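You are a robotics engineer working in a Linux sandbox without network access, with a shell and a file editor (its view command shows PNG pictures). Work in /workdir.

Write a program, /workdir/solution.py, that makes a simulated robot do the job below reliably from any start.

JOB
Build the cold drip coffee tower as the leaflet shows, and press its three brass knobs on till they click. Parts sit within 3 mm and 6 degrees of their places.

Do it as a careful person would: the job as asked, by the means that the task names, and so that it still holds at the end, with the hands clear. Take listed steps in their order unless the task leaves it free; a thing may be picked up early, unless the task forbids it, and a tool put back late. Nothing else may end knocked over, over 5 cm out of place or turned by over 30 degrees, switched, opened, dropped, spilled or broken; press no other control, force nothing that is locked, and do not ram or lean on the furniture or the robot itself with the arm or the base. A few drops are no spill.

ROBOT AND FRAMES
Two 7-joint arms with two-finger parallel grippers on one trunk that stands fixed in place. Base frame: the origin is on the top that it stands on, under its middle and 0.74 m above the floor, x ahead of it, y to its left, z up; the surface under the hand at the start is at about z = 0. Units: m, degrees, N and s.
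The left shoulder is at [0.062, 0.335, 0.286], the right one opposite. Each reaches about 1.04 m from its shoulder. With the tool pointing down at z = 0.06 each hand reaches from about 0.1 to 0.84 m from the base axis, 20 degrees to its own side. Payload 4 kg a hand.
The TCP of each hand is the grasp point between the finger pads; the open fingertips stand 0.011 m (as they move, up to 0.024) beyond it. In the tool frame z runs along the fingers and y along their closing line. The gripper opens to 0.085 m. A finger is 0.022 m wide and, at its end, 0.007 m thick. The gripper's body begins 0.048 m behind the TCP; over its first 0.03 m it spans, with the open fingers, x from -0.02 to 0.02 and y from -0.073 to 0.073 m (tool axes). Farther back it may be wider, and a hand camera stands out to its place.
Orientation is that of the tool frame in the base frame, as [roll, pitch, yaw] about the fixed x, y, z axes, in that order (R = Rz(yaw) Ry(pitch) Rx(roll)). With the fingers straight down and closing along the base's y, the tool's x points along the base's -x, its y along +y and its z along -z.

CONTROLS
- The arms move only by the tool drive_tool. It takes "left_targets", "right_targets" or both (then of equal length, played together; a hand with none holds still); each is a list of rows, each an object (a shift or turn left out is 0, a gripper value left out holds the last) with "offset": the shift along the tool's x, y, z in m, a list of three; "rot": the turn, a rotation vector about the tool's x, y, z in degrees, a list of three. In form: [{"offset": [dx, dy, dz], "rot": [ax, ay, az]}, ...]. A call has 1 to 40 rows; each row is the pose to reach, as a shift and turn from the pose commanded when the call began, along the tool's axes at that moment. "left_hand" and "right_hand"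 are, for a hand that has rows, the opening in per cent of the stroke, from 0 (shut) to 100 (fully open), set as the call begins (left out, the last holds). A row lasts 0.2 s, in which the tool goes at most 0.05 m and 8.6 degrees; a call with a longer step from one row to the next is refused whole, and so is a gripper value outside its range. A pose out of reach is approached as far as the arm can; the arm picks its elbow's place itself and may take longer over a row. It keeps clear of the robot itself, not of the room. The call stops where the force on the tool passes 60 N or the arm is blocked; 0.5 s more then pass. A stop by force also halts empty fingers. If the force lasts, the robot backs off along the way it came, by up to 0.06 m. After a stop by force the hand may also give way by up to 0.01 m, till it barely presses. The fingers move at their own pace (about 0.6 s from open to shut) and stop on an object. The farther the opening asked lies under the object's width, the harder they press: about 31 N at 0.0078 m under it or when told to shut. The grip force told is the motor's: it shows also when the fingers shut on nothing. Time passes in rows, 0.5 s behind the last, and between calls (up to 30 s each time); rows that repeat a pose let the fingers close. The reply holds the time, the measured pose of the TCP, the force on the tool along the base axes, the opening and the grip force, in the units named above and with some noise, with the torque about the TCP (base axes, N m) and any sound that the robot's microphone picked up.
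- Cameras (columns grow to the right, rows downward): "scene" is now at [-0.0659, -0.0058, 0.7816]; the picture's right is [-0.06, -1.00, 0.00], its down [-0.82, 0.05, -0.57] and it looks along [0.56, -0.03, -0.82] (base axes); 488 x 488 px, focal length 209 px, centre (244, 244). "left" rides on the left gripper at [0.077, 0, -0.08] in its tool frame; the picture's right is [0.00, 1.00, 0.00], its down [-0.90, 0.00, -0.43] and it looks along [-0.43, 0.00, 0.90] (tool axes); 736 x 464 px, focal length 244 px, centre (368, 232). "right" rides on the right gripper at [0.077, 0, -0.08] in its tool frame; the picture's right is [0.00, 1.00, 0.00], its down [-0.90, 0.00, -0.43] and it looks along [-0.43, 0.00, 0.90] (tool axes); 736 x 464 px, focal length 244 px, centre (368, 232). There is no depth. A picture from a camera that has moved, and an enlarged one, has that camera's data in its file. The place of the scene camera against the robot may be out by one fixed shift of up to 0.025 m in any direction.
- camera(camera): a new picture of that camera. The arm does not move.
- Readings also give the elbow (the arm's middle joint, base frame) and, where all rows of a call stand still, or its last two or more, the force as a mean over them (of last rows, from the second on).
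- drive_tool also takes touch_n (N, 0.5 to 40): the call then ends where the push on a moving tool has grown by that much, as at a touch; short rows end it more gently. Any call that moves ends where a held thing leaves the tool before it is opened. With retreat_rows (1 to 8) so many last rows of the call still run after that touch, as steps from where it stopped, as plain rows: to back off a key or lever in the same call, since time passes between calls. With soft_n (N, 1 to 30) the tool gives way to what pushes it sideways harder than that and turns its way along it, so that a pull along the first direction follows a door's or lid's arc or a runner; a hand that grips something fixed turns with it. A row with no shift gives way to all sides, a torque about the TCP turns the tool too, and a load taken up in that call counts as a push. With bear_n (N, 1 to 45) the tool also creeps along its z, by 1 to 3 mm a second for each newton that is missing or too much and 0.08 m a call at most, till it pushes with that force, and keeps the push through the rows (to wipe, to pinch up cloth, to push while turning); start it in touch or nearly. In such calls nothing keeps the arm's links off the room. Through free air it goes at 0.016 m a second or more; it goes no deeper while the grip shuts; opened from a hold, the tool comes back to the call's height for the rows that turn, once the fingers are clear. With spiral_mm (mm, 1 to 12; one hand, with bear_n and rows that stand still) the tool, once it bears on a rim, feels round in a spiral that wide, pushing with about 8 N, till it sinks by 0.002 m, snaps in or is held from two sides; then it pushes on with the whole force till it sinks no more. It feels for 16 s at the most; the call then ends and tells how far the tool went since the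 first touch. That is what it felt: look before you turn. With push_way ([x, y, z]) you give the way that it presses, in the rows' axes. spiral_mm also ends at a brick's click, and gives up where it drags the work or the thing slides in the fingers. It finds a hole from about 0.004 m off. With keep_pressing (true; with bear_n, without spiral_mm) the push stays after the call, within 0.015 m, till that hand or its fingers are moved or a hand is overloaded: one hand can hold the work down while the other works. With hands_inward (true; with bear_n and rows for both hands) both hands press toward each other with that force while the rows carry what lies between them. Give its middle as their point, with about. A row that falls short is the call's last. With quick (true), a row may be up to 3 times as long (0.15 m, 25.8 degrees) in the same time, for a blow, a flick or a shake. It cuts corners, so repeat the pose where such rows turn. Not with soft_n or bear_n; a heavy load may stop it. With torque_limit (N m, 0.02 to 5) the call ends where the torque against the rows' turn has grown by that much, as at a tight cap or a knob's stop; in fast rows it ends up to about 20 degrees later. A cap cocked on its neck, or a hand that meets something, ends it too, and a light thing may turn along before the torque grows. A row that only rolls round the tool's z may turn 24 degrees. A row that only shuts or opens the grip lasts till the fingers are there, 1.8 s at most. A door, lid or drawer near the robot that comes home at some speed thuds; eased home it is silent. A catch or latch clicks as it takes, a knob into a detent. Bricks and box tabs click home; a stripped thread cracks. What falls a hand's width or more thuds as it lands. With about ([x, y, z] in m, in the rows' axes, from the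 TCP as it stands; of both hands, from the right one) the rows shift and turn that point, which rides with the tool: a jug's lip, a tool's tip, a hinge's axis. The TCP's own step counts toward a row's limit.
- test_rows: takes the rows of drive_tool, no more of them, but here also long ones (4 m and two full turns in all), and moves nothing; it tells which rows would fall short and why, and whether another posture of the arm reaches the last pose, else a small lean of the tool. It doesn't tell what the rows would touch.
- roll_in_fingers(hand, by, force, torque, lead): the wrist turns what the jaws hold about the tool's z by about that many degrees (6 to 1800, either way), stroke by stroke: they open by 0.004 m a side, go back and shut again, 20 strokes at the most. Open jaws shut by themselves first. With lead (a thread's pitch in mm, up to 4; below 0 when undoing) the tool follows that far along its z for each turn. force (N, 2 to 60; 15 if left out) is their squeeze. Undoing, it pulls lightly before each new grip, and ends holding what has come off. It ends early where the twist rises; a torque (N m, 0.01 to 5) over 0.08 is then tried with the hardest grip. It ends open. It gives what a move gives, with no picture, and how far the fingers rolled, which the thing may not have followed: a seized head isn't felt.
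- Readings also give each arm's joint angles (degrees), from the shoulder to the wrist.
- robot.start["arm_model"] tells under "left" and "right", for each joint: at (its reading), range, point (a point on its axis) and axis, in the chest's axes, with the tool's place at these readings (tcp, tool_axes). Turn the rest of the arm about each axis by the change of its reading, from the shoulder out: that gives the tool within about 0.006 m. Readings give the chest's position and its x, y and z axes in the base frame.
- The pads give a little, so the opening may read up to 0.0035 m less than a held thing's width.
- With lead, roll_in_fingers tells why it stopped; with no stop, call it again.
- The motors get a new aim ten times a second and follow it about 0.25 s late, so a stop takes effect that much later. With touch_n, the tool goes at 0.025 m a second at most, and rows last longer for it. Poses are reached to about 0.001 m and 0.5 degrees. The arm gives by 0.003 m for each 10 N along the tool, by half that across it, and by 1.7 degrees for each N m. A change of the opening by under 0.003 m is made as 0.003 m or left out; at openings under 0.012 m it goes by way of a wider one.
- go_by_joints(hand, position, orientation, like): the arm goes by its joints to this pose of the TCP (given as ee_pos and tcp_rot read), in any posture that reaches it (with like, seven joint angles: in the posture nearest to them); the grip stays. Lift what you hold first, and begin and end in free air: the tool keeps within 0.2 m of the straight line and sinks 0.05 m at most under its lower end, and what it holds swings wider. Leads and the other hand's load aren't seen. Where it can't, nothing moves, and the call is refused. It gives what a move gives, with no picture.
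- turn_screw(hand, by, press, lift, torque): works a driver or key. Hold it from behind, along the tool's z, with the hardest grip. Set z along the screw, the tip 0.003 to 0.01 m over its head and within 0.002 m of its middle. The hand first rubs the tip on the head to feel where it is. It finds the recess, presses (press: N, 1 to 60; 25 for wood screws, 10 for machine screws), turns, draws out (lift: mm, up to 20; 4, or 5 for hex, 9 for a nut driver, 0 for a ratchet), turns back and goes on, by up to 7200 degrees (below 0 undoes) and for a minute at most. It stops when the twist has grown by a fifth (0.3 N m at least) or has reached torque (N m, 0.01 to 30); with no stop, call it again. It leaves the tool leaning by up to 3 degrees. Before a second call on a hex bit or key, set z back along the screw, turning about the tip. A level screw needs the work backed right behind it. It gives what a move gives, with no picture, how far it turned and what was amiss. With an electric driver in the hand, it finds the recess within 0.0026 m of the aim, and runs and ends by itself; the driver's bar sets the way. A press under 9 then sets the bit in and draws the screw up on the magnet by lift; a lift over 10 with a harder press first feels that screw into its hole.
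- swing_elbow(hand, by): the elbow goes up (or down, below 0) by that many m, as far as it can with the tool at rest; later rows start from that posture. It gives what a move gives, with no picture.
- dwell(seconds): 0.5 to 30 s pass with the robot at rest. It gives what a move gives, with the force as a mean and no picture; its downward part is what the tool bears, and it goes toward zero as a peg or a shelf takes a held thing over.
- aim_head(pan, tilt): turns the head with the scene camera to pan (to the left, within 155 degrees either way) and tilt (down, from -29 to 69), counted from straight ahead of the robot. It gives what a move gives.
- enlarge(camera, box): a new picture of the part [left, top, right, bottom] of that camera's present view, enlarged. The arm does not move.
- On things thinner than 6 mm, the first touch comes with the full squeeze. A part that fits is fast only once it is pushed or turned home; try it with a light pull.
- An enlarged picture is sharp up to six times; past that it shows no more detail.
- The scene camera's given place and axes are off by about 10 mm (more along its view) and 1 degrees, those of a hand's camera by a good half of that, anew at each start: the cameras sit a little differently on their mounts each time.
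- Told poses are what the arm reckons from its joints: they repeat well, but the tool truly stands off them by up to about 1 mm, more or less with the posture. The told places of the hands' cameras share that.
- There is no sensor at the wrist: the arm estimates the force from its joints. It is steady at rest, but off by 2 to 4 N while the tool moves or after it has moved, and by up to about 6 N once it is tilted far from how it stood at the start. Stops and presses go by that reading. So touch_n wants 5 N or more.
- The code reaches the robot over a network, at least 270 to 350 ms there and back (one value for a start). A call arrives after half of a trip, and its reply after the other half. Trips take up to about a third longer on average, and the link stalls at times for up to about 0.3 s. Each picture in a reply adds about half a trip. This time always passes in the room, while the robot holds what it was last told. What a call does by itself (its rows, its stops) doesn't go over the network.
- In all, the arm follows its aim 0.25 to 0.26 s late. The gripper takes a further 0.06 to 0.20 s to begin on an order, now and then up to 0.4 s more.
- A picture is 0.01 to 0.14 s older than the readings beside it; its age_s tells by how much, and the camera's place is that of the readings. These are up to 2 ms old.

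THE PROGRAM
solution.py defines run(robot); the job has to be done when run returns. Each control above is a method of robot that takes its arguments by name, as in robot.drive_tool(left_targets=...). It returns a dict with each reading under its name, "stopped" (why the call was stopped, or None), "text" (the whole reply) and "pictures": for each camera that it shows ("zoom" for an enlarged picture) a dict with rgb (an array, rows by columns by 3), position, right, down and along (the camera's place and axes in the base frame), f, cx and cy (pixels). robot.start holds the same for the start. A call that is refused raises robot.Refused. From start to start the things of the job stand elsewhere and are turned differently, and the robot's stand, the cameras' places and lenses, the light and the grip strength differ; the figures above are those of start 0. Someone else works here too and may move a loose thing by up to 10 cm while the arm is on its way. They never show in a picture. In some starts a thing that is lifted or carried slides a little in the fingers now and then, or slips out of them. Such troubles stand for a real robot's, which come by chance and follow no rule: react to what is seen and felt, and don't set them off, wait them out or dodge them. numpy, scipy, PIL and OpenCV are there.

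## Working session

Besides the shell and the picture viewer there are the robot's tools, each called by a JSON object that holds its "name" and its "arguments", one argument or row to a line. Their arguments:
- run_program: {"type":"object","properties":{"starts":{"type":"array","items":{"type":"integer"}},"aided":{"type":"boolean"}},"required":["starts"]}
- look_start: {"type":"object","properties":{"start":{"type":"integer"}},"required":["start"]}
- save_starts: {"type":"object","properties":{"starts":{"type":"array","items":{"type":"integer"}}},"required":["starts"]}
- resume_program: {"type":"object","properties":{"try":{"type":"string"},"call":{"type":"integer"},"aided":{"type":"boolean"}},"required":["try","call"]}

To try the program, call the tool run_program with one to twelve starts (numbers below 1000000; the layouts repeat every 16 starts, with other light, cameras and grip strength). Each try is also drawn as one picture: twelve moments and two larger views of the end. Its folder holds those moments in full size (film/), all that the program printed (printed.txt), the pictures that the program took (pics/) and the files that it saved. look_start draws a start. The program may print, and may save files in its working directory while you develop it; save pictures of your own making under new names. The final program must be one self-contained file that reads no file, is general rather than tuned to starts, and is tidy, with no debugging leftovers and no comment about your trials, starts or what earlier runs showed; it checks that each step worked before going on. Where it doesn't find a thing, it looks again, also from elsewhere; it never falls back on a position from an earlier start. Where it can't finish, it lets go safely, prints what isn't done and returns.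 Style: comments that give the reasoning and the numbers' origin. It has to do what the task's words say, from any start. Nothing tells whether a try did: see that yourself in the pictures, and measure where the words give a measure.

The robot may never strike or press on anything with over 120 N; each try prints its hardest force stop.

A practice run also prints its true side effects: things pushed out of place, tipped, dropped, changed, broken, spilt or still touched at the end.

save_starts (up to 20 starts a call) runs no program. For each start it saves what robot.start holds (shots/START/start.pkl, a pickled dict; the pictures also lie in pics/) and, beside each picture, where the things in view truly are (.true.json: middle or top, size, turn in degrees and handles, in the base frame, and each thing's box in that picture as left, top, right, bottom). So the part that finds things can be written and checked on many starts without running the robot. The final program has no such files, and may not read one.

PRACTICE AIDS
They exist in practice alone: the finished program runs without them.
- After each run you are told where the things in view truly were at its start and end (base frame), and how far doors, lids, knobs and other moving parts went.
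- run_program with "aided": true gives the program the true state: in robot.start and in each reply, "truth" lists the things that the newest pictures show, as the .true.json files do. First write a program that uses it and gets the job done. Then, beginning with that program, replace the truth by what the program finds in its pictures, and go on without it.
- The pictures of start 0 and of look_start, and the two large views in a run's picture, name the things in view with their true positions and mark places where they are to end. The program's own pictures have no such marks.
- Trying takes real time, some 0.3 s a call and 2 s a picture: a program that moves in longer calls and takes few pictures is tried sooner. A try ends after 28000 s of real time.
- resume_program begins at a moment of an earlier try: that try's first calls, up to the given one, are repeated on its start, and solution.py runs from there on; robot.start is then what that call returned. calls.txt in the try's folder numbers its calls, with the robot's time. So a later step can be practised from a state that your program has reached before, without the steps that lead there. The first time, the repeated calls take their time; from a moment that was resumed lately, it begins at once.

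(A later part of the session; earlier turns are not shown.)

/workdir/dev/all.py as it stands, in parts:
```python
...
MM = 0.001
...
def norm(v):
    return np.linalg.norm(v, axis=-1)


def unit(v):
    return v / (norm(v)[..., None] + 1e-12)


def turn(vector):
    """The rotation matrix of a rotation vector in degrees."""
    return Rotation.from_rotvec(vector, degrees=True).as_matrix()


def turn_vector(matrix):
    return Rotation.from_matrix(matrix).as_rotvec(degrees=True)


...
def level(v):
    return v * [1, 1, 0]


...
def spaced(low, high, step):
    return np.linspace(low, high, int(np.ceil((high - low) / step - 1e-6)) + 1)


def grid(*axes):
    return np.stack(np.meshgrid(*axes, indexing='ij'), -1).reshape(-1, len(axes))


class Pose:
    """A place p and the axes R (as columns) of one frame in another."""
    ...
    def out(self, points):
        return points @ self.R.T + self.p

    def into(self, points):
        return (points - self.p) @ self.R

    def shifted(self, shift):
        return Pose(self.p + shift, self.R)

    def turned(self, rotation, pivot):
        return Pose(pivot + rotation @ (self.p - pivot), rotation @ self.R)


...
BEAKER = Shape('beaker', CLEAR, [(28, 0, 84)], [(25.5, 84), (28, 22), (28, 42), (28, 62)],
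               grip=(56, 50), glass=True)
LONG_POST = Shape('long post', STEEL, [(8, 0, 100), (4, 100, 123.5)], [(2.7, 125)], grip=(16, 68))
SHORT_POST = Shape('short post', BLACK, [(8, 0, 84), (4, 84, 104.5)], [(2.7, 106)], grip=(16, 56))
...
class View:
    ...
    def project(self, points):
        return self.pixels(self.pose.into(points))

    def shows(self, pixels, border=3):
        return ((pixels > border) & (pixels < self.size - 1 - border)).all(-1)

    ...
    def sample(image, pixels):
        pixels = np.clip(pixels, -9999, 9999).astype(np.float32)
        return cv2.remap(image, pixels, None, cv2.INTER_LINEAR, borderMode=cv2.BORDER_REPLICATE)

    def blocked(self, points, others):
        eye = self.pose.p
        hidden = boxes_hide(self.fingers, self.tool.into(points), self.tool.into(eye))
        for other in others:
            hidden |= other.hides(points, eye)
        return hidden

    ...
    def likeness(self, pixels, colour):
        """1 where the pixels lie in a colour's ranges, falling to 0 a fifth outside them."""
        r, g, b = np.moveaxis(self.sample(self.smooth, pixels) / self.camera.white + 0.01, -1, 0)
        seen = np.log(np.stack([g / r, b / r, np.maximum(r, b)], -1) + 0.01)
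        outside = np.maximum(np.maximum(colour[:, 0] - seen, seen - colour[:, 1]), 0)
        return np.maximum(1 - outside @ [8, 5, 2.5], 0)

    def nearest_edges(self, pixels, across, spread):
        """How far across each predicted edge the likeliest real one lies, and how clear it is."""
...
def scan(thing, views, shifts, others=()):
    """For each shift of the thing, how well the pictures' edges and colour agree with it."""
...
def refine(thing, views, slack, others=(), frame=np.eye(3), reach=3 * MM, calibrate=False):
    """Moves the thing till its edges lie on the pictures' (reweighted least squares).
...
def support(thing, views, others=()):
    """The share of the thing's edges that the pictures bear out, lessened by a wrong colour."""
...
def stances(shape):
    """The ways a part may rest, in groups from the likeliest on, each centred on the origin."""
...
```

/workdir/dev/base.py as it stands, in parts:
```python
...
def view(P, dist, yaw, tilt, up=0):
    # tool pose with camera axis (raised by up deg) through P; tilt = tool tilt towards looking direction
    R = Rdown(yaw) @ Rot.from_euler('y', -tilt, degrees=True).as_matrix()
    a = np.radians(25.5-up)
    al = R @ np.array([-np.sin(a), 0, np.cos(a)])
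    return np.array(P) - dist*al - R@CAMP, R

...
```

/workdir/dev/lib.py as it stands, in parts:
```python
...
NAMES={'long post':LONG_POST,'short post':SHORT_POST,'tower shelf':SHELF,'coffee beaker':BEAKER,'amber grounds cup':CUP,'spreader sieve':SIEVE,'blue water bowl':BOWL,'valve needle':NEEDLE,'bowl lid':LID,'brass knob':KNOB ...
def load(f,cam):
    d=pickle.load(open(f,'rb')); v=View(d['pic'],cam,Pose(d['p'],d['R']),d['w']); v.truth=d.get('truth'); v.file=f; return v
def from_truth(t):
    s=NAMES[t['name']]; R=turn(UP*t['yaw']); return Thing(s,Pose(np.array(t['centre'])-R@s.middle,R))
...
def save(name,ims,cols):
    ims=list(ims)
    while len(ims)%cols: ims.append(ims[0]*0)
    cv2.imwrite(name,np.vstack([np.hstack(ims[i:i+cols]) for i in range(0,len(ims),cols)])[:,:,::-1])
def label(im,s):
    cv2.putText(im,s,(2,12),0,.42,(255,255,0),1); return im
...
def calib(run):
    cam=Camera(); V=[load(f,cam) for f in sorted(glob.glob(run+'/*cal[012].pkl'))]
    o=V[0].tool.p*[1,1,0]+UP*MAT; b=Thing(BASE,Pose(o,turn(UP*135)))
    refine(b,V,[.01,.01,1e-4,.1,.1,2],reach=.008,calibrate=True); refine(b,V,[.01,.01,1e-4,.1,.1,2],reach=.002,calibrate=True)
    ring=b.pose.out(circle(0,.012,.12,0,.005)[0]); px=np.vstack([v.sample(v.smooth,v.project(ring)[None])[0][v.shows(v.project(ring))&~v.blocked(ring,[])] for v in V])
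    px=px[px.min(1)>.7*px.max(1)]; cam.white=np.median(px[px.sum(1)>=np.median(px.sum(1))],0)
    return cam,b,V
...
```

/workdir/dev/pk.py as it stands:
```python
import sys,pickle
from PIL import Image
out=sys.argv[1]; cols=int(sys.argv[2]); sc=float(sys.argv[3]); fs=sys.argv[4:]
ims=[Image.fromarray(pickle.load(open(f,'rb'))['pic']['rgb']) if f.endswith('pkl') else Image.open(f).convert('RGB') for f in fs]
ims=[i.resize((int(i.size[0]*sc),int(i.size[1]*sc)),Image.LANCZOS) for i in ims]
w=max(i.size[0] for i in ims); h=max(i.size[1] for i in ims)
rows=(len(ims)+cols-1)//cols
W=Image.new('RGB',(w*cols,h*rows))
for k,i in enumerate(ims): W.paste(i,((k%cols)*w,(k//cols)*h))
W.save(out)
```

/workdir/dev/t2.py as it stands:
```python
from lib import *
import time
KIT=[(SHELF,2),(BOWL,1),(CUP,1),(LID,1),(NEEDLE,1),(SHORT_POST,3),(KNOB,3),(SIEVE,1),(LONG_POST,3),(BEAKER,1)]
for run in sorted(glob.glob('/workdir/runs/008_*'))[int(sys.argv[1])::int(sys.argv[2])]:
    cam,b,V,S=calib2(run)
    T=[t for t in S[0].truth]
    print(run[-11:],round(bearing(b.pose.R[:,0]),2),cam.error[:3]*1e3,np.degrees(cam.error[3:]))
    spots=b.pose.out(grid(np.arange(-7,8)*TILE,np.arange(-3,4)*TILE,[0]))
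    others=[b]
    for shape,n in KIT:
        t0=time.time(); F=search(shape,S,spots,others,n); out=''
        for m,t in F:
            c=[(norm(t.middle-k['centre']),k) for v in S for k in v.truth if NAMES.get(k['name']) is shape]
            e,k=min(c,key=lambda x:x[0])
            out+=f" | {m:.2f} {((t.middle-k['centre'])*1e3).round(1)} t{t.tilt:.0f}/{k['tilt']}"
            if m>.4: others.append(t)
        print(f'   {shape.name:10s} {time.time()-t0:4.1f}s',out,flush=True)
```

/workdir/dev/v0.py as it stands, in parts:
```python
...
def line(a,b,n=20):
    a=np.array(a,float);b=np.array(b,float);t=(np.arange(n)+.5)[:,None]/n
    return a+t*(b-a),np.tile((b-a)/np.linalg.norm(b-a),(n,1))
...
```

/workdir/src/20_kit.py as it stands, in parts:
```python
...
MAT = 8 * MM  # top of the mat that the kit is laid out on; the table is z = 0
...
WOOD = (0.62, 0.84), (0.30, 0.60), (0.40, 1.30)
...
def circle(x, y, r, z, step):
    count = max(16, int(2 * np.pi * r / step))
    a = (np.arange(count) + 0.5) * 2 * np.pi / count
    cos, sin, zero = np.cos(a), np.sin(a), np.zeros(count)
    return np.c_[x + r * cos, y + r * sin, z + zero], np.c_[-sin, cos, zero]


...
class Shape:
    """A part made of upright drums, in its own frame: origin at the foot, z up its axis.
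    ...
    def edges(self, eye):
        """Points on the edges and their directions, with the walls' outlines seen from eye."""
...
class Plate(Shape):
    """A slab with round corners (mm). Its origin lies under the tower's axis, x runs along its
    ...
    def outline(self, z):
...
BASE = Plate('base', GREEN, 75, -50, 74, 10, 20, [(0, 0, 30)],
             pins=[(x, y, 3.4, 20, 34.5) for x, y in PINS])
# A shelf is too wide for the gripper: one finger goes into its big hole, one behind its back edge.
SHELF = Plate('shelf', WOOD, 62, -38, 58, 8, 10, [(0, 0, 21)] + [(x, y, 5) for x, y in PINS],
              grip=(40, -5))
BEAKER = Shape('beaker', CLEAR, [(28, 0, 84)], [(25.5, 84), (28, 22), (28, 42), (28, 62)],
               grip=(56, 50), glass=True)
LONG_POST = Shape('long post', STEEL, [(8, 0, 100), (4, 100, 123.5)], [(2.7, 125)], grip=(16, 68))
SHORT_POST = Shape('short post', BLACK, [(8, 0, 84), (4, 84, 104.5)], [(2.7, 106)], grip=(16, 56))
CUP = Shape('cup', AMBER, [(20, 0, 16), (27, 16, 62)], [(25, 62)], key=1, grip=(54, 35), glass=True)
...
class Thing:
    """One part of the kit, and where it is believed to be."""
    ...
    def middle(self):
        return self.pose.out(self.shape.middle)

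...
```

```bash
cd /workdir; cat > src/45_search.py <<'E'

SURE = 0.5  # support from which a fit is believed; wrong fits stay under about 0.4
TILE = 0.064  # within such a square a part looks much the same from a camera 0.3 m away
IN_TILE = grid(*[np.arange(-TILE / 2 + 2 * MM, TILE / 2, 4 * MM)] * 2, [0])


def resting(shape, tilt, heading, floor):
    """The pose of a part that rests on a floor, its axis leaning by tilt towards heading."""
    R = turn(UP * heading) @ turn(NORTH * tilt)
    lowest = (shape.rims[0] @ R[2]).min()
    return Pose(UP * (floor - lowest) - level(R @ UP) * shape.height / 2, R)


def girth(thing):
    return thing.shape.radius if thing.shape.round else thing.shape.back - thing.shape.middle[1]


def overlap(a, b):
    """Whether two parts would have to share some room."""
    return norm(level(a.middle - b.middle)) < 0.7 * (girth(a) + girth(b)) and (
        abs(a.middle[2] - b.middle[2]) < (a.shape.height + b.shape.height) / 2)


def colour_near(shape, views, pose):
    """A quick test for a tile: whether most pictures show the part's colour anywhere in it."""
    reach = TILE / 2 + shape.height / 2
    side = spaced(-reach, reach, 4 * MM)
    points = pose.out(shape.patch).mean(0) + grid(side, side, [0])
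    votes = [(view.likeness(pixels[None], shape.colour) > 0.7).sum() >= 3 for view in views
             for pixels in [view.project(points)] if view.shows(pixels).mean() > 0.3]
    return 2 * sum(votes) >= len(votes) > 0


def leads(shape, views, spots, stances, others, shifts=IN_TILE, count=12):
    """The likeliest places of a part, from sliding each stance about each spot."""
    found = []
    for spot in spots:
        if colour_near(shape, views, stances[0].shifted(level(spot))):
            for stance in stances:
                pose = stance.shifted(level(spot))
                scores = scan(Thing(shape, pose), views, shifts)
                for _ in range(3):
                    best = np.argmax(scores)
                    found.append((scores[best], Thing(shape, pose.shifted(shifts[best]))))
                    scores[norm(shifts - shifts[best]) < 14 * MM] = 0
    chosen = []
    for score, thing in sorted(found, key=lambda lead: -lead[0]):
        if score < 0.08 or len(chosen) == count:
            break
        # One place gets a second and third try only in a clearly different stance.
        near = [t for t in chosen if norm(thing.middle - t.middle) < 12 * MM]
        new = all(norm(turn_vector(thing.pose.R @ t.pose.R.T)) > 20 for t in near)
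        if new and len(near) < 3 and not any(overlap(thing, other) for other in others):
            chosen.append(thing)
    return chosen


def guesses(shape, views, spots, others, fallen):
    """Lists of leads for a part, the likeliest way of resting first."""
    headings = range(0, 360, 5)
    if shape is BASE:
        yield leads(BASE, views, spots, [resting(BASE, 0, h, MAT) for h in headings], others)
    elif shape is SHELF:
        # The big hole is found first, as it looks the same however the shelf is turned.
        for floor in (MAT + RAILS, MAT - 2 * MM):
            holes = leads(SHELF_HOLE, views, spots, [Pose(UP * floor)], [], count=8)
            near = grid(*[spaced(-4 * MM, 4 * MM, 2 * MM)] * 2, [0])
            yield leads(SHELF, views, [hole.pose.p for hole in holes],
                        [resting(SHELF, 0, h, floor) for h in headings], others, near)
    else:
        upright = leads(shape, views, spots, [Pose(UP * MAT), Pose(UP * 2 * MM)], others)
        places = [thing.middle for thing in upright[:8]]
        yield upright
        # Across the mat's edge a part leans by up to 22 degrees.
        yield leads(shape, views, places,
                    [resting(shape, tilt, heading, 0) for tilt, step in ((9, 45), (18, 24))
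                     for heading in range(0, 360, step)], others)
        if fallen:
            step = int(np.clip(0.6 / shape.height, 5, 15))  # its ends move 5 mm a step
            yield leads(shape, views, spots,
                        [resting(shape, tilt, heading, MAT - 2 * MM) for tilt in shape.fallen
                         for heading in range(0, 360, 360 if tilt == 180 else step)], others)


def search(shape, views, spots, others, wanted=1, fallen=False):
    """Up to wanted parts of a shape that the pictures show within half a tile of the spots and
    apart from the other things, best first, each as (support, thing)."""
    found = []
    for things in guesses(shape, views, spots, others, fallen):
        for thing in things:
            refine(thing, views, [0.01, 0.01, 0.004, 8, 8, 8], others, reach=4 * MM)
            found.append((support(thing, views, others), thing))
        apart = []
        for merit, thing in sorted(found, key=lambda pair: -pair[0]):
            if not any(overlap(thing, other) for other in [*others, *(t for _, t in apart)]):
                apart.append((merit, thing))
        found = apart[:wanted]
        if len(found) == wanted and found[-1][0] > SURE + 0.1:
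            break
    return found

E
python - <<'E'
s=open('/workdir/src/20_kit.py').read()
s=s.replace("""              grip=(40, -5))
""","""              grip=(40, -5))
SHELF_HOLE = Shape('hole', WOOD, [(52, 0, 10)])
SHELF_HOLE.rims, SHELF_HOLE.drums = circle(0, 0, 21 * MM, 10 * MM, 2 * MM), SHELF.drums
RAILS = 14 * MM  # the shelves are laid out on rails of this height
""")
open('/workdir/src/20_kit.py','w').write(s)
s=open('/workdir/dev/t2.py').read()
s=s.replace("F=search(shape,S,spots,others,n); out=''","F=search(shape,S,spots,others,n); out=''")
s=s.replace("""        print(f'   {shape""","""        G=search(shape,S,spots,others,1) if len(sys.argv)>3 else []
        out+=''.join(f'   FALSE {m:.2f}' for m,t in G)
        print(f'   {shape""")
open('/workdir/dev/t2.py','w').write(s)
E
cd dev; export OMP_NUM_THREADS=1; (python t2.py 0 2 f > /tmp/a.txt 2>&1 &) ; python t2.py 1 2 f > /tmp/b.txt 2>&1; sleep 20; cat /tmp/a.txt /tmp/b.txt | sed -E 's/ +/ /g; s/\[ /[/g; s/\[[^]]*\] t/t/g' | awk '/start/{printf "\n"} {printf "%s;", $0}'
```

```text
Still running in the background as job /tmp/bash_jobs.1000/2c3d2a1e785f (pid 2626).
```

```bash
sleep 120; cat /tmp/a.txt /tmp/b.txt | sed -E 's/ +/ /g; s/\[ /[/g; s/\[[^]]*\] t/t/g; s/t0\/0//g; s/FALSE/F/g' | awk '/start/{printf "\n"} {printf "%s;", $0}'
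```

```text
/008_start1 135.07 [1.87 5.63 -4.36] [0.54 -0.54 0.36]; shelf 18.2s | 0.81  | 0.80  F 0.43; bowl 10.3s | 0.69  F 0.43; cup 12.2s | 0.70 t1/0 F 0.38; lid 13.7s | 0.88 t1/0 F 0.41; needle 2.0s | 0.56 t2/0; short post 10.8s | 0.92  | 0.87  | 0.85  F 0.42; knob 6.4s | 0.89 t1/0 | 0.84 t1/0 | 0.31 t11/0 F 0.31; sieve 11.5s | 0.91 t1/0 F 0.38; long post 15.9s | 0.88  | 0.86  | 0.83  F 0.44; beaker 17.6s | 0.68  F 0.37;
008_start11 134.97 [-3.54 -4.44 6.7 ] [-0.15 0.14 -0.1 ]; shelf 14.4s | 0.81  | 0.77  F 0.60; bowl 9.0s | 0.69  F 0.43; cup 9.4s | 0.61 t1/0 F 0.43; lid 6.6s | 0.85 t4/0 F 0.39; needle 0.5s | 0.62 t2/0; short post 8.1s | 0.88  | 0.84  | 0.83  F 0.24; knob 2.4s | 0.87 t1/0 | 0.82 t1/0 | 0.81  F 0.33; sieve 11.0s | 0.89  F 0.32; long post 15.4s | 0.91  | 0.87  | 0.83  F 0.41; beaker 16.9s | 0.70  F 0.38;
008_start16 134.97 [-0.63 4.83 -4.53] [0.05 0.11 -0.14]; shelf 16.9s | 0.83  | 0.79  F 0.63; bowl 11.9s | 0.73 t1/0 F 0.24; cup 11.2s | 0.67  F 0.39; lid 8.1s | 0.86 t1/0 F 0.35; needle 1.9s | 0.60 t2/0; short post 9.7s | 0.92  | 0.87  | 0.87  F 0.31; knob 1.2s | 0.86 t1/0 | 0.84 t1/0 | 0.82 ; sieve 11.5s | 0.86 t1/0 F 0.27; long post 17.6s | 0.91  | 0.86  | 0.84  F 0.46; beaker 23.7s | 0.64 t15/15 F 0.39;
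/008_start3 135.14 [-1.46 -0.31 8.54] [0.59 0.42 0.12]; shelf 15.0s | 0.79  | 0.78  F 0.51; bowl 12.8s | 0.70  F 0.32; cup 10.9s | 0.68 t1/0 F 0.43; lid 11.0s | 0.73 t2/0 F 0.32; needle 2.2s | 0.58 t2/0; short post 11.3s | 0.88  | 0.87  | 0.85  F 0.38; knob 2.7s | 0.89 t1/0 | 0.86 t2/0 | 0.86 t1/0 F 0.24; sieve 14.0s | 0.89  F 0.32; long post 19.7s | 0.88  | 0.85  | 0.83  F 0.47; beaker 27.1s | 0.61  F 0.37;
/008_start4 135.03 [1.94 -2.09 -0.95] [0.17 -0.38 -0.19]; shelf 22.2s | 0.82  | 0.77  F 0.63; bowl 13.7s | 0.68  F 0.45; cup 10.2s | 0.62 t1/0 F 0.38; lid 11.8s | 0.85 t3/0 F 0.32; needle 2.4s | 0.56 t2/0; short post 9.1s | 0.87  | 0.83  | 0.82  F 0.27; knob 1.2s | 0.86  | 0.85 t1/0 | 0.84 t1/0; sieve 11.6s | 0.88  F 0.30; long post 15.5s | 0.87  | 0.85  | 0.82  F 0.42; beaker 16.8s | 0.69  F 0.33;
/008_start7 134.97 [5.65 -1.24 1.07] [0.1 0.41 -0.25]; shelf 18.5s | 0.82 t1/0 | 0.78 t1/0 F 0.62; bowl 10.7s | 0.62  F 0.37; cup 13.6s | 0.57 t1/0 F 0.36; lid 10.7s | 0.83 t3/0 F 0.33; needle 3.0s | 0.58 t2/0; short post 11.5s | 0.85  | 0.82  | 0.81  F 0.29; knob 1.3s | 0.86 t1/0 | 0.82 t1/0 | 0.82 t1/0; sieve 15.4s | 0.79 t14/13 F 0.31; long post 17.3s | 0.87  | 0.82  | 0.81  F 0.38; beaker 16.7s | 0.62  F 0.36;
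008_start10 134.94 [1.34 -0.38 -3.89] [-0.45 -0.66 0.34]; shelf 19.3s | 0.81 t1/0 | 0.79 t1/0 F 0.66; bowl 9.3s | 0.70  F 0.37; cup 13.3s | 0.64 t1/0 F 0.34; lid 13.2s | 0.89 t1/0 F 0.36; needle 1.9s | 0.59 t2/0; short post 10.5s | 0.88  | 0.84  | 0.83  F 0.44; knob 2.8s | 0.83 t1/0 | 0.83 t2/0 | 0.81 t1/0 F 0.25; sieve 12.6s | 0.71 t14/15 F 0.39; long post 16.1s | 0.84  | 0.82  | 0.48 t7/0 F 0.86; beaker 16.4s | 0.65 t1/0 F 0.38;
008_start15 135.02 [4.69 2.82 -0.84] [-0.25 0.41 -0.36]; shelf 15.1s | 0.81  | 0.78  F 0.66; bowl 8.2s | 0.68  F 0.27; cup 15.3s | 0.56  F 0.34; lid 10.8s | 0.83 t2/0 F 0.33; needle 2.1s | 0.56 t2/0; short post 8.6s | 0.90  | 0.85  | 0.83  F 0.39; knob 1.0s | 0.84 t1/0 | 0.84  | 0.74 t1/0; sieve 11.2s | 0.78  F 0.33; long post 19.4s | 0.87  | 0.83  | 0.81  F 0.39; beaker 16.4s | 0.66  F 0.42;
008_start22 134.99 [-0.38 3.33 4. ] [-0.09 0.21 -0.16]; shelf 18.2s | 0.80  | 0.77  F 0.61; bowl 8.5s | 0.69  F 0.26; cup 15.0s | 0.55  F 0.34; lid 11.5s | 0.82 t2/0 F 0.32; needle 2.3s | 0.54 t2/0; short post 10.9s | 0.88  | 0.84  | 0.82  F 0.29; knob 2.2s | 0.87 t1/0 | 0.86  | 0.85 t1/0 F 0.20; sieve 18.5s | 0.76 t20/21 F 0.34; long post 21.1s | 0.85  | 0.81  | 0.42 t1/0 F 0.39; beaker 22.9s | 0.54 t11/11 F 0.43;
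008_start30 135.03 [0.1 -3.85 -7.03] [0.09 0.13 -0.1 ]; shelf 19.5s | 0.80  | 0.79 t1/0 F 0.64; bowl 9.1s | 0.70  F 0.36; cup 10.5s | 0.69 t1/0 F 0.40; lid 10.6s | 0.85 t2/0 F 0.33; needle 2.2s | 0.58 t2/0; short post 11.5s | 0.88  | 0.84  | 0.80  F 0.33; knob 1.6s | 0.88 t1/0 | 0.85  | 0.84 t1/0; sieve 14.9s | 0.69 t15/15 F 0.35; long post 19.3s | 0.91  | 0.85  | 0.84  F 0.57; beaker 19.7s | 0.68  F 0.40;
/008_start5 135.09 [0.13 -6.32 15.08] [0.22 0.62 0.1 ]; shelf 23.7s | 0.82  | 0.79 t1/0 F 0.53; bowl 12.4s | 0.70  F 0.38; cup 14.2s | 0.61 t1/0 F 0.32; lid 9.1s | 0.85 t1/0 F 0.33; needle 2.2s | 0.57 t2/0; short post 11.9s | 0.88  | 0.85 t1/0 | 0.85  F 0.28; knob 4.0s | 0.83 t1/0 | 0.82 t1/0 | 0.27 t23/0 F 0.27; sieve 14.4s | 0.82  F 0.30; long post 19.2s | 0.87  | 0.82  | 0.80  F 0.42; beaker 24.4s | 0.65 t1/0 F 0.42;
/008_start8 135.11 [-2.92 -3.05 7.99] [0.13 -0.79 0.45]; shelf 15.4s | 0.80  | 0.77  F 0.64; bowl 10.2s | 0.67  F 0.37; cup 14.9s | 0.68  F 0.39; lid 14.9s | 0.86 t4/0 F 0.28; needle 1.1s | 0.60 t2/0; short post 10.1s | 0.89  | 0.84 t1/0 | 0.82  F 0.38; knob 1.0s | 0.84 t1/0 | 0.83 t1/0 | 0.80 t1/0; sieve 11.4s | 0.85  F 0.33;
```

```bash
cd /workdir/dev; pkill -f t2.py; cat >> lib.py <<'E'
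def draw2(v,t,others=(),size=380):
    pts,px,ac=v.edges(t,others); near=max(1.3,.5*MM*v.f/norm(t.middle-v.pose.p))
    gap,clear=v.nearest_edges(px,ac,.6*near); ok=(np.abs(gap)<near)&(clear>.3)
    lo,hi=px.min(0),px.max(0); c=(lo+hi)/2; sc=size/((hi-lo).max()*1.15)
    M=np.array([[sc,0,size/2-sc*c[0]],[0,sc,size/2-sc*c[1]]]); im=cv2.warpAffine(v.rgb,M,(size,size),flags=cv2.INTER_CUBIC)
    im=(255*(im/255.)**.7).astype(np.uint8)
    for p,o in zip(px,ok): cv2.circle(im,tuple(int(round(x)) for x in M@[*p,1]),1,(0,255,0) if o else (255,0,255),-1)
    return im
E
cat > t3.py <<'E'
from lib import *
cam,b,V=calib('/workdir/runs/010_start18'); ims=[]; seen=set()
fs=sorted(glob.glob('/workdir/runs/010_start18/*_pre.pkl'))[:11]+sorted(glob.glob('/workdir/runs/011_start18/*_pre.pkl'))
for f in fs:
    v=load(f,cam); k=min(v.truth,key=lambda k:norm(level(np.array(k['centre'])-v.tool.p))+(k['centre'][2]>.1))
    if k['name'] in seen: continue
    seen.add(k['name']); t=from_truth(k); refine(t,[v],[.01,.01,.001,1,1,3])
    ims.append(label(draw2(v,t),f"{k['name']} {support(t,[v]):.2f} {((t.middle-k['centre'])*1e3).round(1)}"))
save('/workdir/pics/m1.png',ims,4)
E
OMP_NUM_THREADS=1 python t3.py
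```

```text
(no output)
```

View /workdir/pics/m1.png

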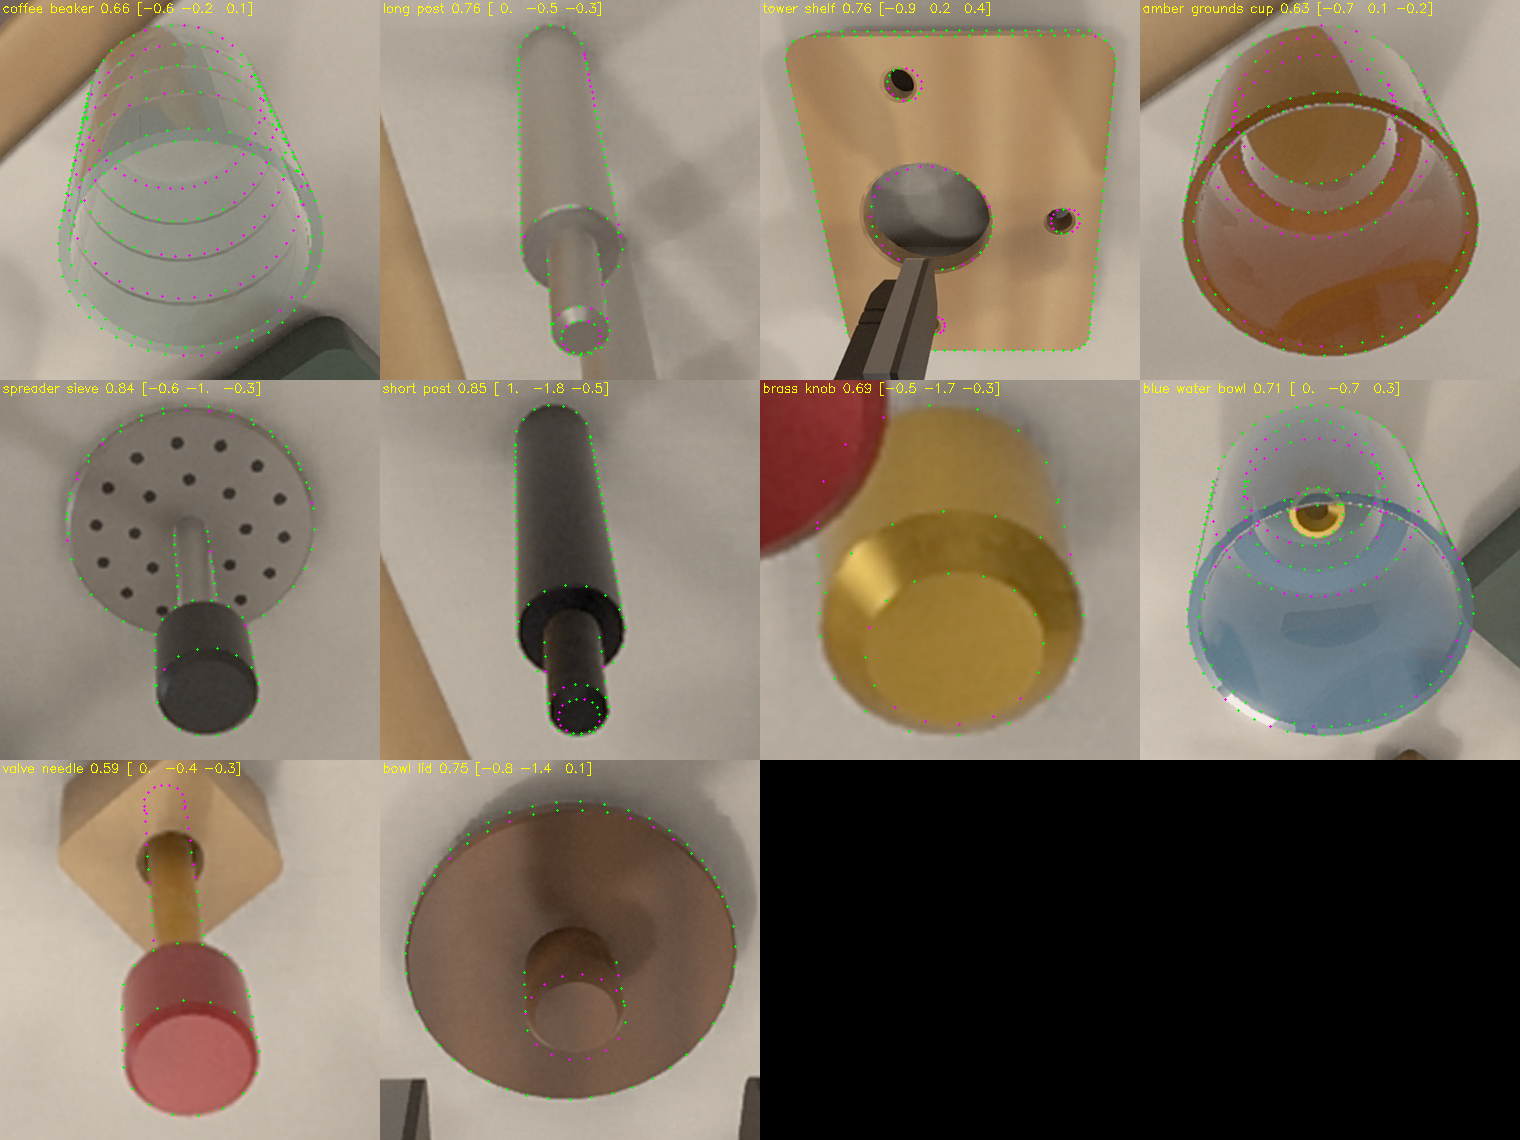

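```bash
cd /workdir/dev; cat > t4.py <<'E'
from lib import *
import matplotlib; matplotlib.use('Agg')
E
python t4.py 2>&1 | tail -1; cat > t4.py <<'E'
from lib import *
acc={}
runs=[('010_start18',None),('010_start17',None),('010_start20',None),('011_start18','010_start18')]
items=[]
for r,c in runs:
    cam,b,V=calib('/workdir/runs/'+(c or r))
    for f in sorted(glob.glob(f'/workdir/runs/{r}/*_pre.pkl')+glob.glob(f'/workdir/runs/{r}/*_lift.pkl')+glob.glob(f'/workdir/runs/{r}/*_after.pkl')):
        if r!='011_start18' and int(f.split('/')[-1][:2])>46: continue
        items.append((f,cam))
for f,cam in items:
    v=load(f,cam); allt=[from_truth(k) for k in v.truth if k['name'] in NAMES]
    for k,t in zip([k for k in v.truth if k['name'] in NAMES],allt):
        if k['tilt']>1 or norm(t.middle-v.pose.p)>.27 or not v.shows(v.project(t.middle),40): continue
        if t.shape in(LONG_POST,SHORT_POST,BASE): continue
        if k['centre'][2]>.05 and norm(level(t.middle-v.tool.p))>.04: continue
        if t.shape is BEAKER and abs(k['centre'][2]-.065)<.003: continue
        refine(t,[v],[.01,.01,.0007,.5,.5,3])
        if support(t,[v])<.5: continue
        s=t.shape; R=np.arange(0,(s.radius if s.round else .03)+.003,.0005); Z=np.arange(-.002,s.height+.003,.0005)
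        a=np.linspace(0,2*np.pi,36,endpoint=False); e=t.pose.into(v.pose.p); a0=np.arctan2(e[1],e[0])
        rr,zz,aa=np.meshgrid(R,Z,a+a0,indexing='ij')
        P=np.stack([rr*np.cos(aa),rr*np.sin(aa),zz],-1).reshape(-1,3); T=np.stack([-np.sin(aa),np.cos(aa),0*aa],-1).reshape(-1,3)
        W=t.pose.out(P); px=v.project(W); n=unit(v.project(W+T@t.pose.R.T*MM)-px)@np.array([[0,1],[-1,0]])
        px=px.reshape(len(R),-1,2); n=n.reshape(len(R),-1,2)
        dx,dy=v.sample(v.dx,px),v.sample(v.dy,px); sl=norm(dx*n[...,:1]+dy*n[...,1:])-1.5*norm(dy*n[...,:1]-dx*n[...,1:]); sl=np.maximum(sl,0)
        c=(sl/(sl+2*v.grain)).reshape(len(R),len(Z),36); near=np.cos(a)>0
        A=acc.setdefault(s.name,[0,0,0]); A[0]=A[0]+c[...,near].mean(-1); A[1]=A[1]+c[...,~near].mean(-1); A[2]+=1
ims=[]
for n,(a,b,c) in acc.items():
    m=np.dstack([a/c,(a+b)/2/c,b/c]).transpose(1,0,2)[::-1]; im=cv2.resize((np.clip(m*1.6,0,1)**1.5*255).astype(np.uint8),None,fx=4,fy=4,interpolation=cv2.INTER_NEAREST)
    im=cv2.copyMakeBorder(im,740-im.shape[0],20,22,4,0)
    for z in range(0,90,5): y=740-2-int((z+2)*8); cv2.putText(im,str(z),(0,y+3),0,.3,(255,255,0)); cv2.line(im,(16,y),(22,y),(255,255,0))
    for r in range(0,35,5): x=24+r*8; cv2.putText(im,str(r),(x-4,756),0,.3,(255,255,0)); cv2.line(im,(x,740),(x,746),(255,255,0))
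    ims.append(label(im,f'{n} {c}'))
    g=(a+b)/2/c; pk=(g==cv2.dilate(g,np.ones((5,5))))&(g>.27); print(n,[(i*.5,j*.5-2,round(float(a[i,j]/c),2),round(float(b[i,j]/c),2)) for i,j in zip(*map(lambda x:x.tolist(),np.nonzero(pk))) if i>3][:14])
cv2.imwrite('/workdir/pics/m1.png',np.hstack(ims)[:,:,::-1])
E
OMP_NUM_THREADS=1 python t4.py
```

```text
ModuleNotFoundError: No module named 'matplotlib'
beaker [(25.5, 1.5, 0.37, 0.23), (25.5, 84.0, 0.41, 0.34), (26.5, 26.0, 0.2, 0.37), (28.0, -2.0, 0.48, 0.1), (28.0, 42.5, 0.41, 0.42), (28.0, 83.5, 0.46, 0.34), (28.5, 1.0, 0.5, 0.05), (28.5, 23.0, 0.36, 0.38), (28.5, 63.5, 0.42, 0.31), (29.5, 19.5, 0.2, 0.37)]
sieve [(2.5, 2.5, 0.5, 0.2), (6.0, 59.5, 0.47, 0.69), (6.5, 43.5, 0.81, 0.17), (7.0, 58.0, 0.52, 0.8), (22.5, 2.5, 0.6, 0.55)]
bowl [(2.5, 19.5, 0.23, 0.35), (4.0, 16.0, 0.33, 0.29), (4.5, 24.0, 0.25, 0.62), (6.0, 20.0, 0.53, 0.63), (7.5, 20.0, 0.42, 0.76), (18.0, 19.5, 0.13, 0.44), (20.0, -0.5, 0.3, 0.28), (23.5, 10.0, 0.31, 0.24), (23.5, 12.0, 0.33, 0.22), (25.5, 7.5, 0.41, 0.21), (26.0, 19.0, 0.42, 0.41), (26.5, 9.0, 0.44, 0.19), (29.0, 15.5, 0.52, 0.31), (29.0, 76.0, 0.59, 0.8)]
shelf [(21.5, 11.5, 0.28, 0.35), (23.5, 1.5, 0.2, 0.37)]
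cup [(18.5, 18.5, 0.11, 0.52), (20.0, -1.0, 0.3, 0.28), (24.0, 7.0, 0.43, 0.24), (24.0, 19.0, 0.31, 0.47), (25.0, 9.5, 0.46, 0.21), (26.5, 14.5, 0.54, 0.32), (27.0, 62.0, 0.73, 0.8), (27.5, 18.5, 0.53, 0.12)]
needle [(4.5, 20.5, 0.79, 0.39), (7.0, 57.0, 0.74, 0.15), (7.0, 69.5, 0.62, 0.79)]
knob [(6.0, 19.0, 0.59, 0.68), (8.5, -1.0, 0.74, 0.19), (9.0, 16.0, 0.66, 0.82)]
lid [(6.5, 27.5, 0.66, 0.3), (8.0, 11.0, 0.56, 0.2), (29.0, 11.0, 0.63, 0.72), (31.5, 7.0, 0.3, 0.51)]
```

View /workdir/pics/m1.png

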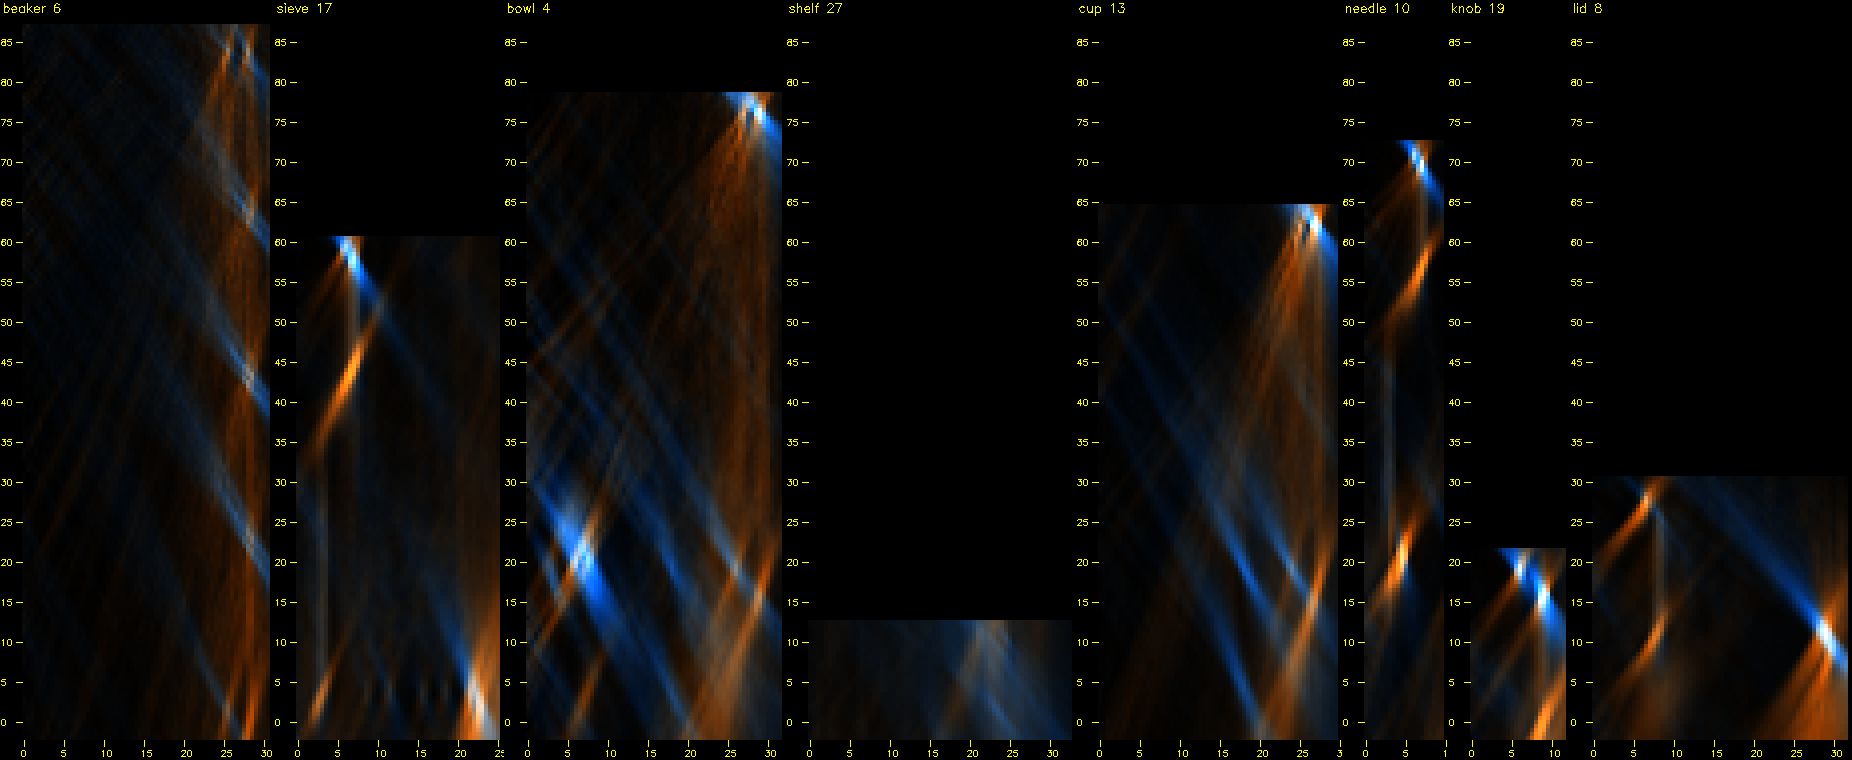

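```bash
cd /workdir/dev; cat > t5.py <<'E'
from lib import *
acc={}
for r in ['010_start18','010_start17','010_start20']:
    cam,b,V=calib('/workdir/runs/'+r)
    for f in sorted(glob.glob(f'/workdir/runs/{r}/*.pkl')):
        n=int(f.split('/')[-1][:2])
        if n not in(20,21,22,23,44,45,46,47): continue
        v=load(f,cam)
        for k in v.truth:
            if k['name']!='tower shelf' or k['tilt']>0: continue
            t=from_truth(k)
            if norm(t.middle-v.pose.p)>.2: continue
            refine(t,[v],[.01,.01,.003,2,2,3]); 
            if support(t,[v])<.55: continue
            def ev(P,T):
                W=t.pose.out(P); px=v.project(W); n=unit(v.project(W+T@t.pose.R.T*MM)-px)@np.array([[0,1],[-1,0]]); ok=v.shows(px)&~v.blocked(W,[])
                dx,dy=v.sample(v.dx,px[None])[0],v.sample(v.dy,px[None])[0]; sl=np.maximum(norm(dx*n[...,:1]+dy*n[...,1:])-1.5*norm(dy*n[...,:1]-dx*n[...,1:]),0)
                return (sl/(sl+3*v.grain)*ok).mean()
            for nm,x,y,rs in(('big',0,0,np.arange(20,24.1,.5)),('p0',0,46,np.arange(3.5,6.6,.5)),('p1',-48,-4,np.arange(3.5,6.6,.5))):
                for dy in(-1,-.5,0,.5,1):
                    for rr in rs:
                        for z in(0,1.5,8,8.5,9,10):
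                            acc.setdefault((nm,dy,float(rr),z),[]).append(ev(*circle(x*MM,(y+dy)*MM,rr*MM,z*MM,.002)))
            for c in(6,7,8,9,10):
                S=Plate('s',WOOD,62,-38,58,c,10,[(0,0,21)]); acc.setdefault(('corner',c),[]).append(ev(*S.outline(.01)[0]))
for nm in('big','p0','p1','corner'):
    L=sorted([(round(float(np.mean(v)),3),k) for k,v in acc.items() if k[0]==nm],reverse=True); print([(a,k[1:]) for a,k in L[:14]])
E
OMP_NUM_THREADS=1 python t5.py; python pk.py ../pics/m1.png 2 1 ../runs/010_start18/2[03]*.pkl ../runs/010_start18/4[37]*.pkl
```

```text
[(0.45, (-1, 22.0, 10)), (0.381, (-1, 22.5, 10)), (0.359, (-1, 22.0, 9)), (0.341, (-0.5, 22.0, 10)), (0.336, (-0.5, 21.5, 10)), (0.328, (-1, 21.5, 10)), (0.32, (-1, 21.5, 9)), (0.315, (-1, 22.5, 9)), (0.312, (-0.5, 22.5, 10)), (0.301, (-0.5, 21.5, 9)), (0.299, (-1, 21.5, 8.5)), (0.295, (-1, 22.0, 8.5)), (0.288, (0, 21.0, 10)), (0.277, (0, 21.5, 10))]
[(0.431, (-1, 5.0, 10)), (0.38, (-1, 5.0, 9)), (0.361, (-1, 5.5, 10)), (0.36, (-1, 4.5, 9)), (0.352, (-1, 4.5, 10)), (0.335, (-1, 4.5, 8.5)), (0.33, (-1, 5.0, 8.5)), (0.307, (-0.5, 4.5, 10)), (0.3, (-1, 5.5, 9)), (0.29, (-1, 4.0, 9)), (0.288, (-1, 4.0, 8.5)), (0.287, (-0.5, 4.5, 9)), (0.286, (-1, 4.5, 8)), (0.28, (-0.5, 5.5, 10))]
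[(0.439, (-1, 5.0, 10)), (0.416, (-1, 4.5, 10)), (0.338, (-1, 4.5, 9)), (0.326, (-0.5, 4.5, 10)), (0.326, (-1, 4.0, 10)), (0.316, (-0.5, 4.0, 10)), (0.312, (-1, 5.0, 9)), (0.31, (-1, 4.0, 9)), (0.294, (-1, 4.0, 8.5)), (0.292, (-1, 4.5, 8.5)), (0.281, (-0.5, 5.0, 10)), (0.275, (-0.5, 3.5, 9)), (0.274, (0, 3.5, 10)), (0.271, (-0.5, 4.0, 9))]
[(0.416, (8,)), (0.397, (9,)), (0.32, (7,)), (0.316, (10,)), (0.145, (6,))]
```

View /workdir/pics/m1.png

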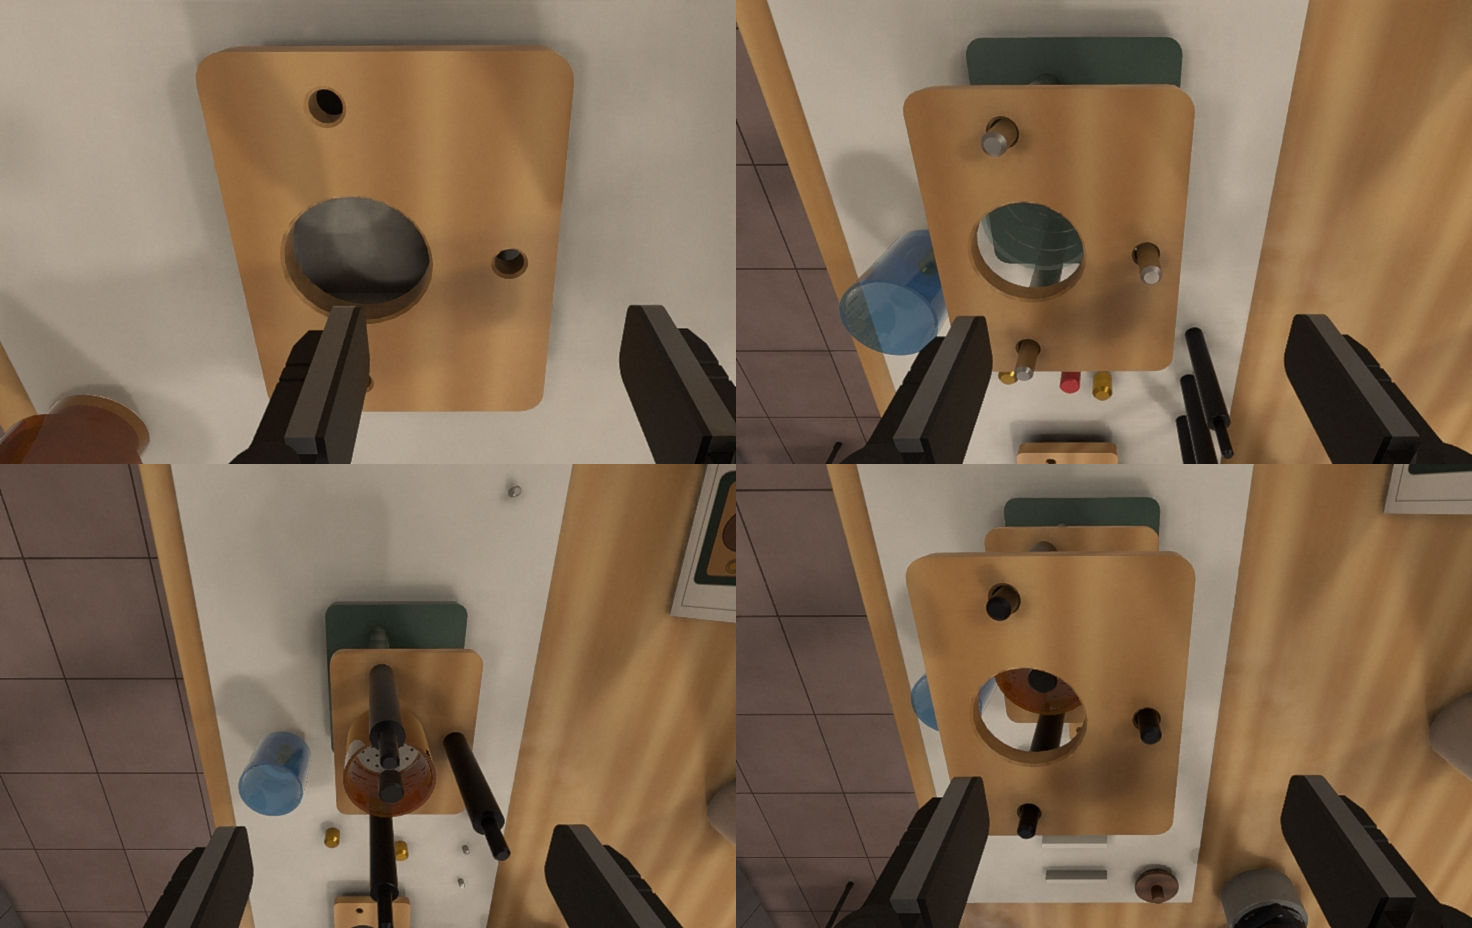

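```bash
cd /workdir/dev; sed -i 's/62, -38, 58, 8, 10/62, -36, 60, 8, 10/' ../src/20_kit.py; sed -i 's/62,-38,58/62,-36,60/' t5.py;  OMP_NUM_THREADS=1 python t5.py
```

```text
[(0.457, (1, 22.0, 10)), (0.435, (0, 22.0, 9)), (0.433, (0.5, 22.0, 9)), (0.412, (0, 22.0, 8.5)), (0.406, (0.5, 22.0, 10)), (0.389, (0.5, 22.5, 10)), (0.388, (0, 23.0, 10)), (0.383, (0, 22.5, 10)), (0.382, (0, 21.5, 9)), (0.368, (1, 22.5, 10)), (0.368, (0.5, 22.5, 9)), (0.368, (0.5, 22.0, 8.5)), (0.367, (-0.5, 22.0, 8.5)), (0.356, (1, 22.0, 9))]
[(0.555, (0, 5.5, 10)), (0.497, (0, 4.5, 9)), (0.495, (0.5, 5.0, 10)), (0.476, (-0.5, 5.0, 10)), (0.454, (0.5, 5.5, 10)), (0.45, (0, 5.0, 10)), (0.437, (-0.5, 5.5, 10)), (0.436, (0, 4.5, 8.5)), (0.424, (0.5, 4.5, 9)), (0.417, (1, 5.0, 10)), (0.413, (0.5, 5.0, 9)), (0.413, (-0.5, 4.5, 9)), (0.404, (-0.5, 5.0, 9)), (0.39, (0, 5.0, 9))]
[(0.504, (0.5, 4.5, 10)), (0.496, (0, 4.5, 9)), (0.491, (0, 4.5, 8.5)), (0.467, (0.5, 4.5, 9)), (0.451, (0.5, 5.0, 9)), (0.451, (-0.5, 4.5, 8)), (0.448, (0, 4.5, 8)), (0.44, (1, 4.5, 10)), (0.438, (1, 5.0, 10)), (0.428, (0, 5.5, 10)), (0.428, (0, 5.0, 8.5)), (0.42, (0, 5.0, 8)), (0.42, (-0.5, 4.5, 8.5)), (0.416, (-0.5, 5.0, 9))]
[(0.409, (8,)), (0.397, (9,)), (0.318, (10,)), (0.31, (7,)), (0.141, (6,))]
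```

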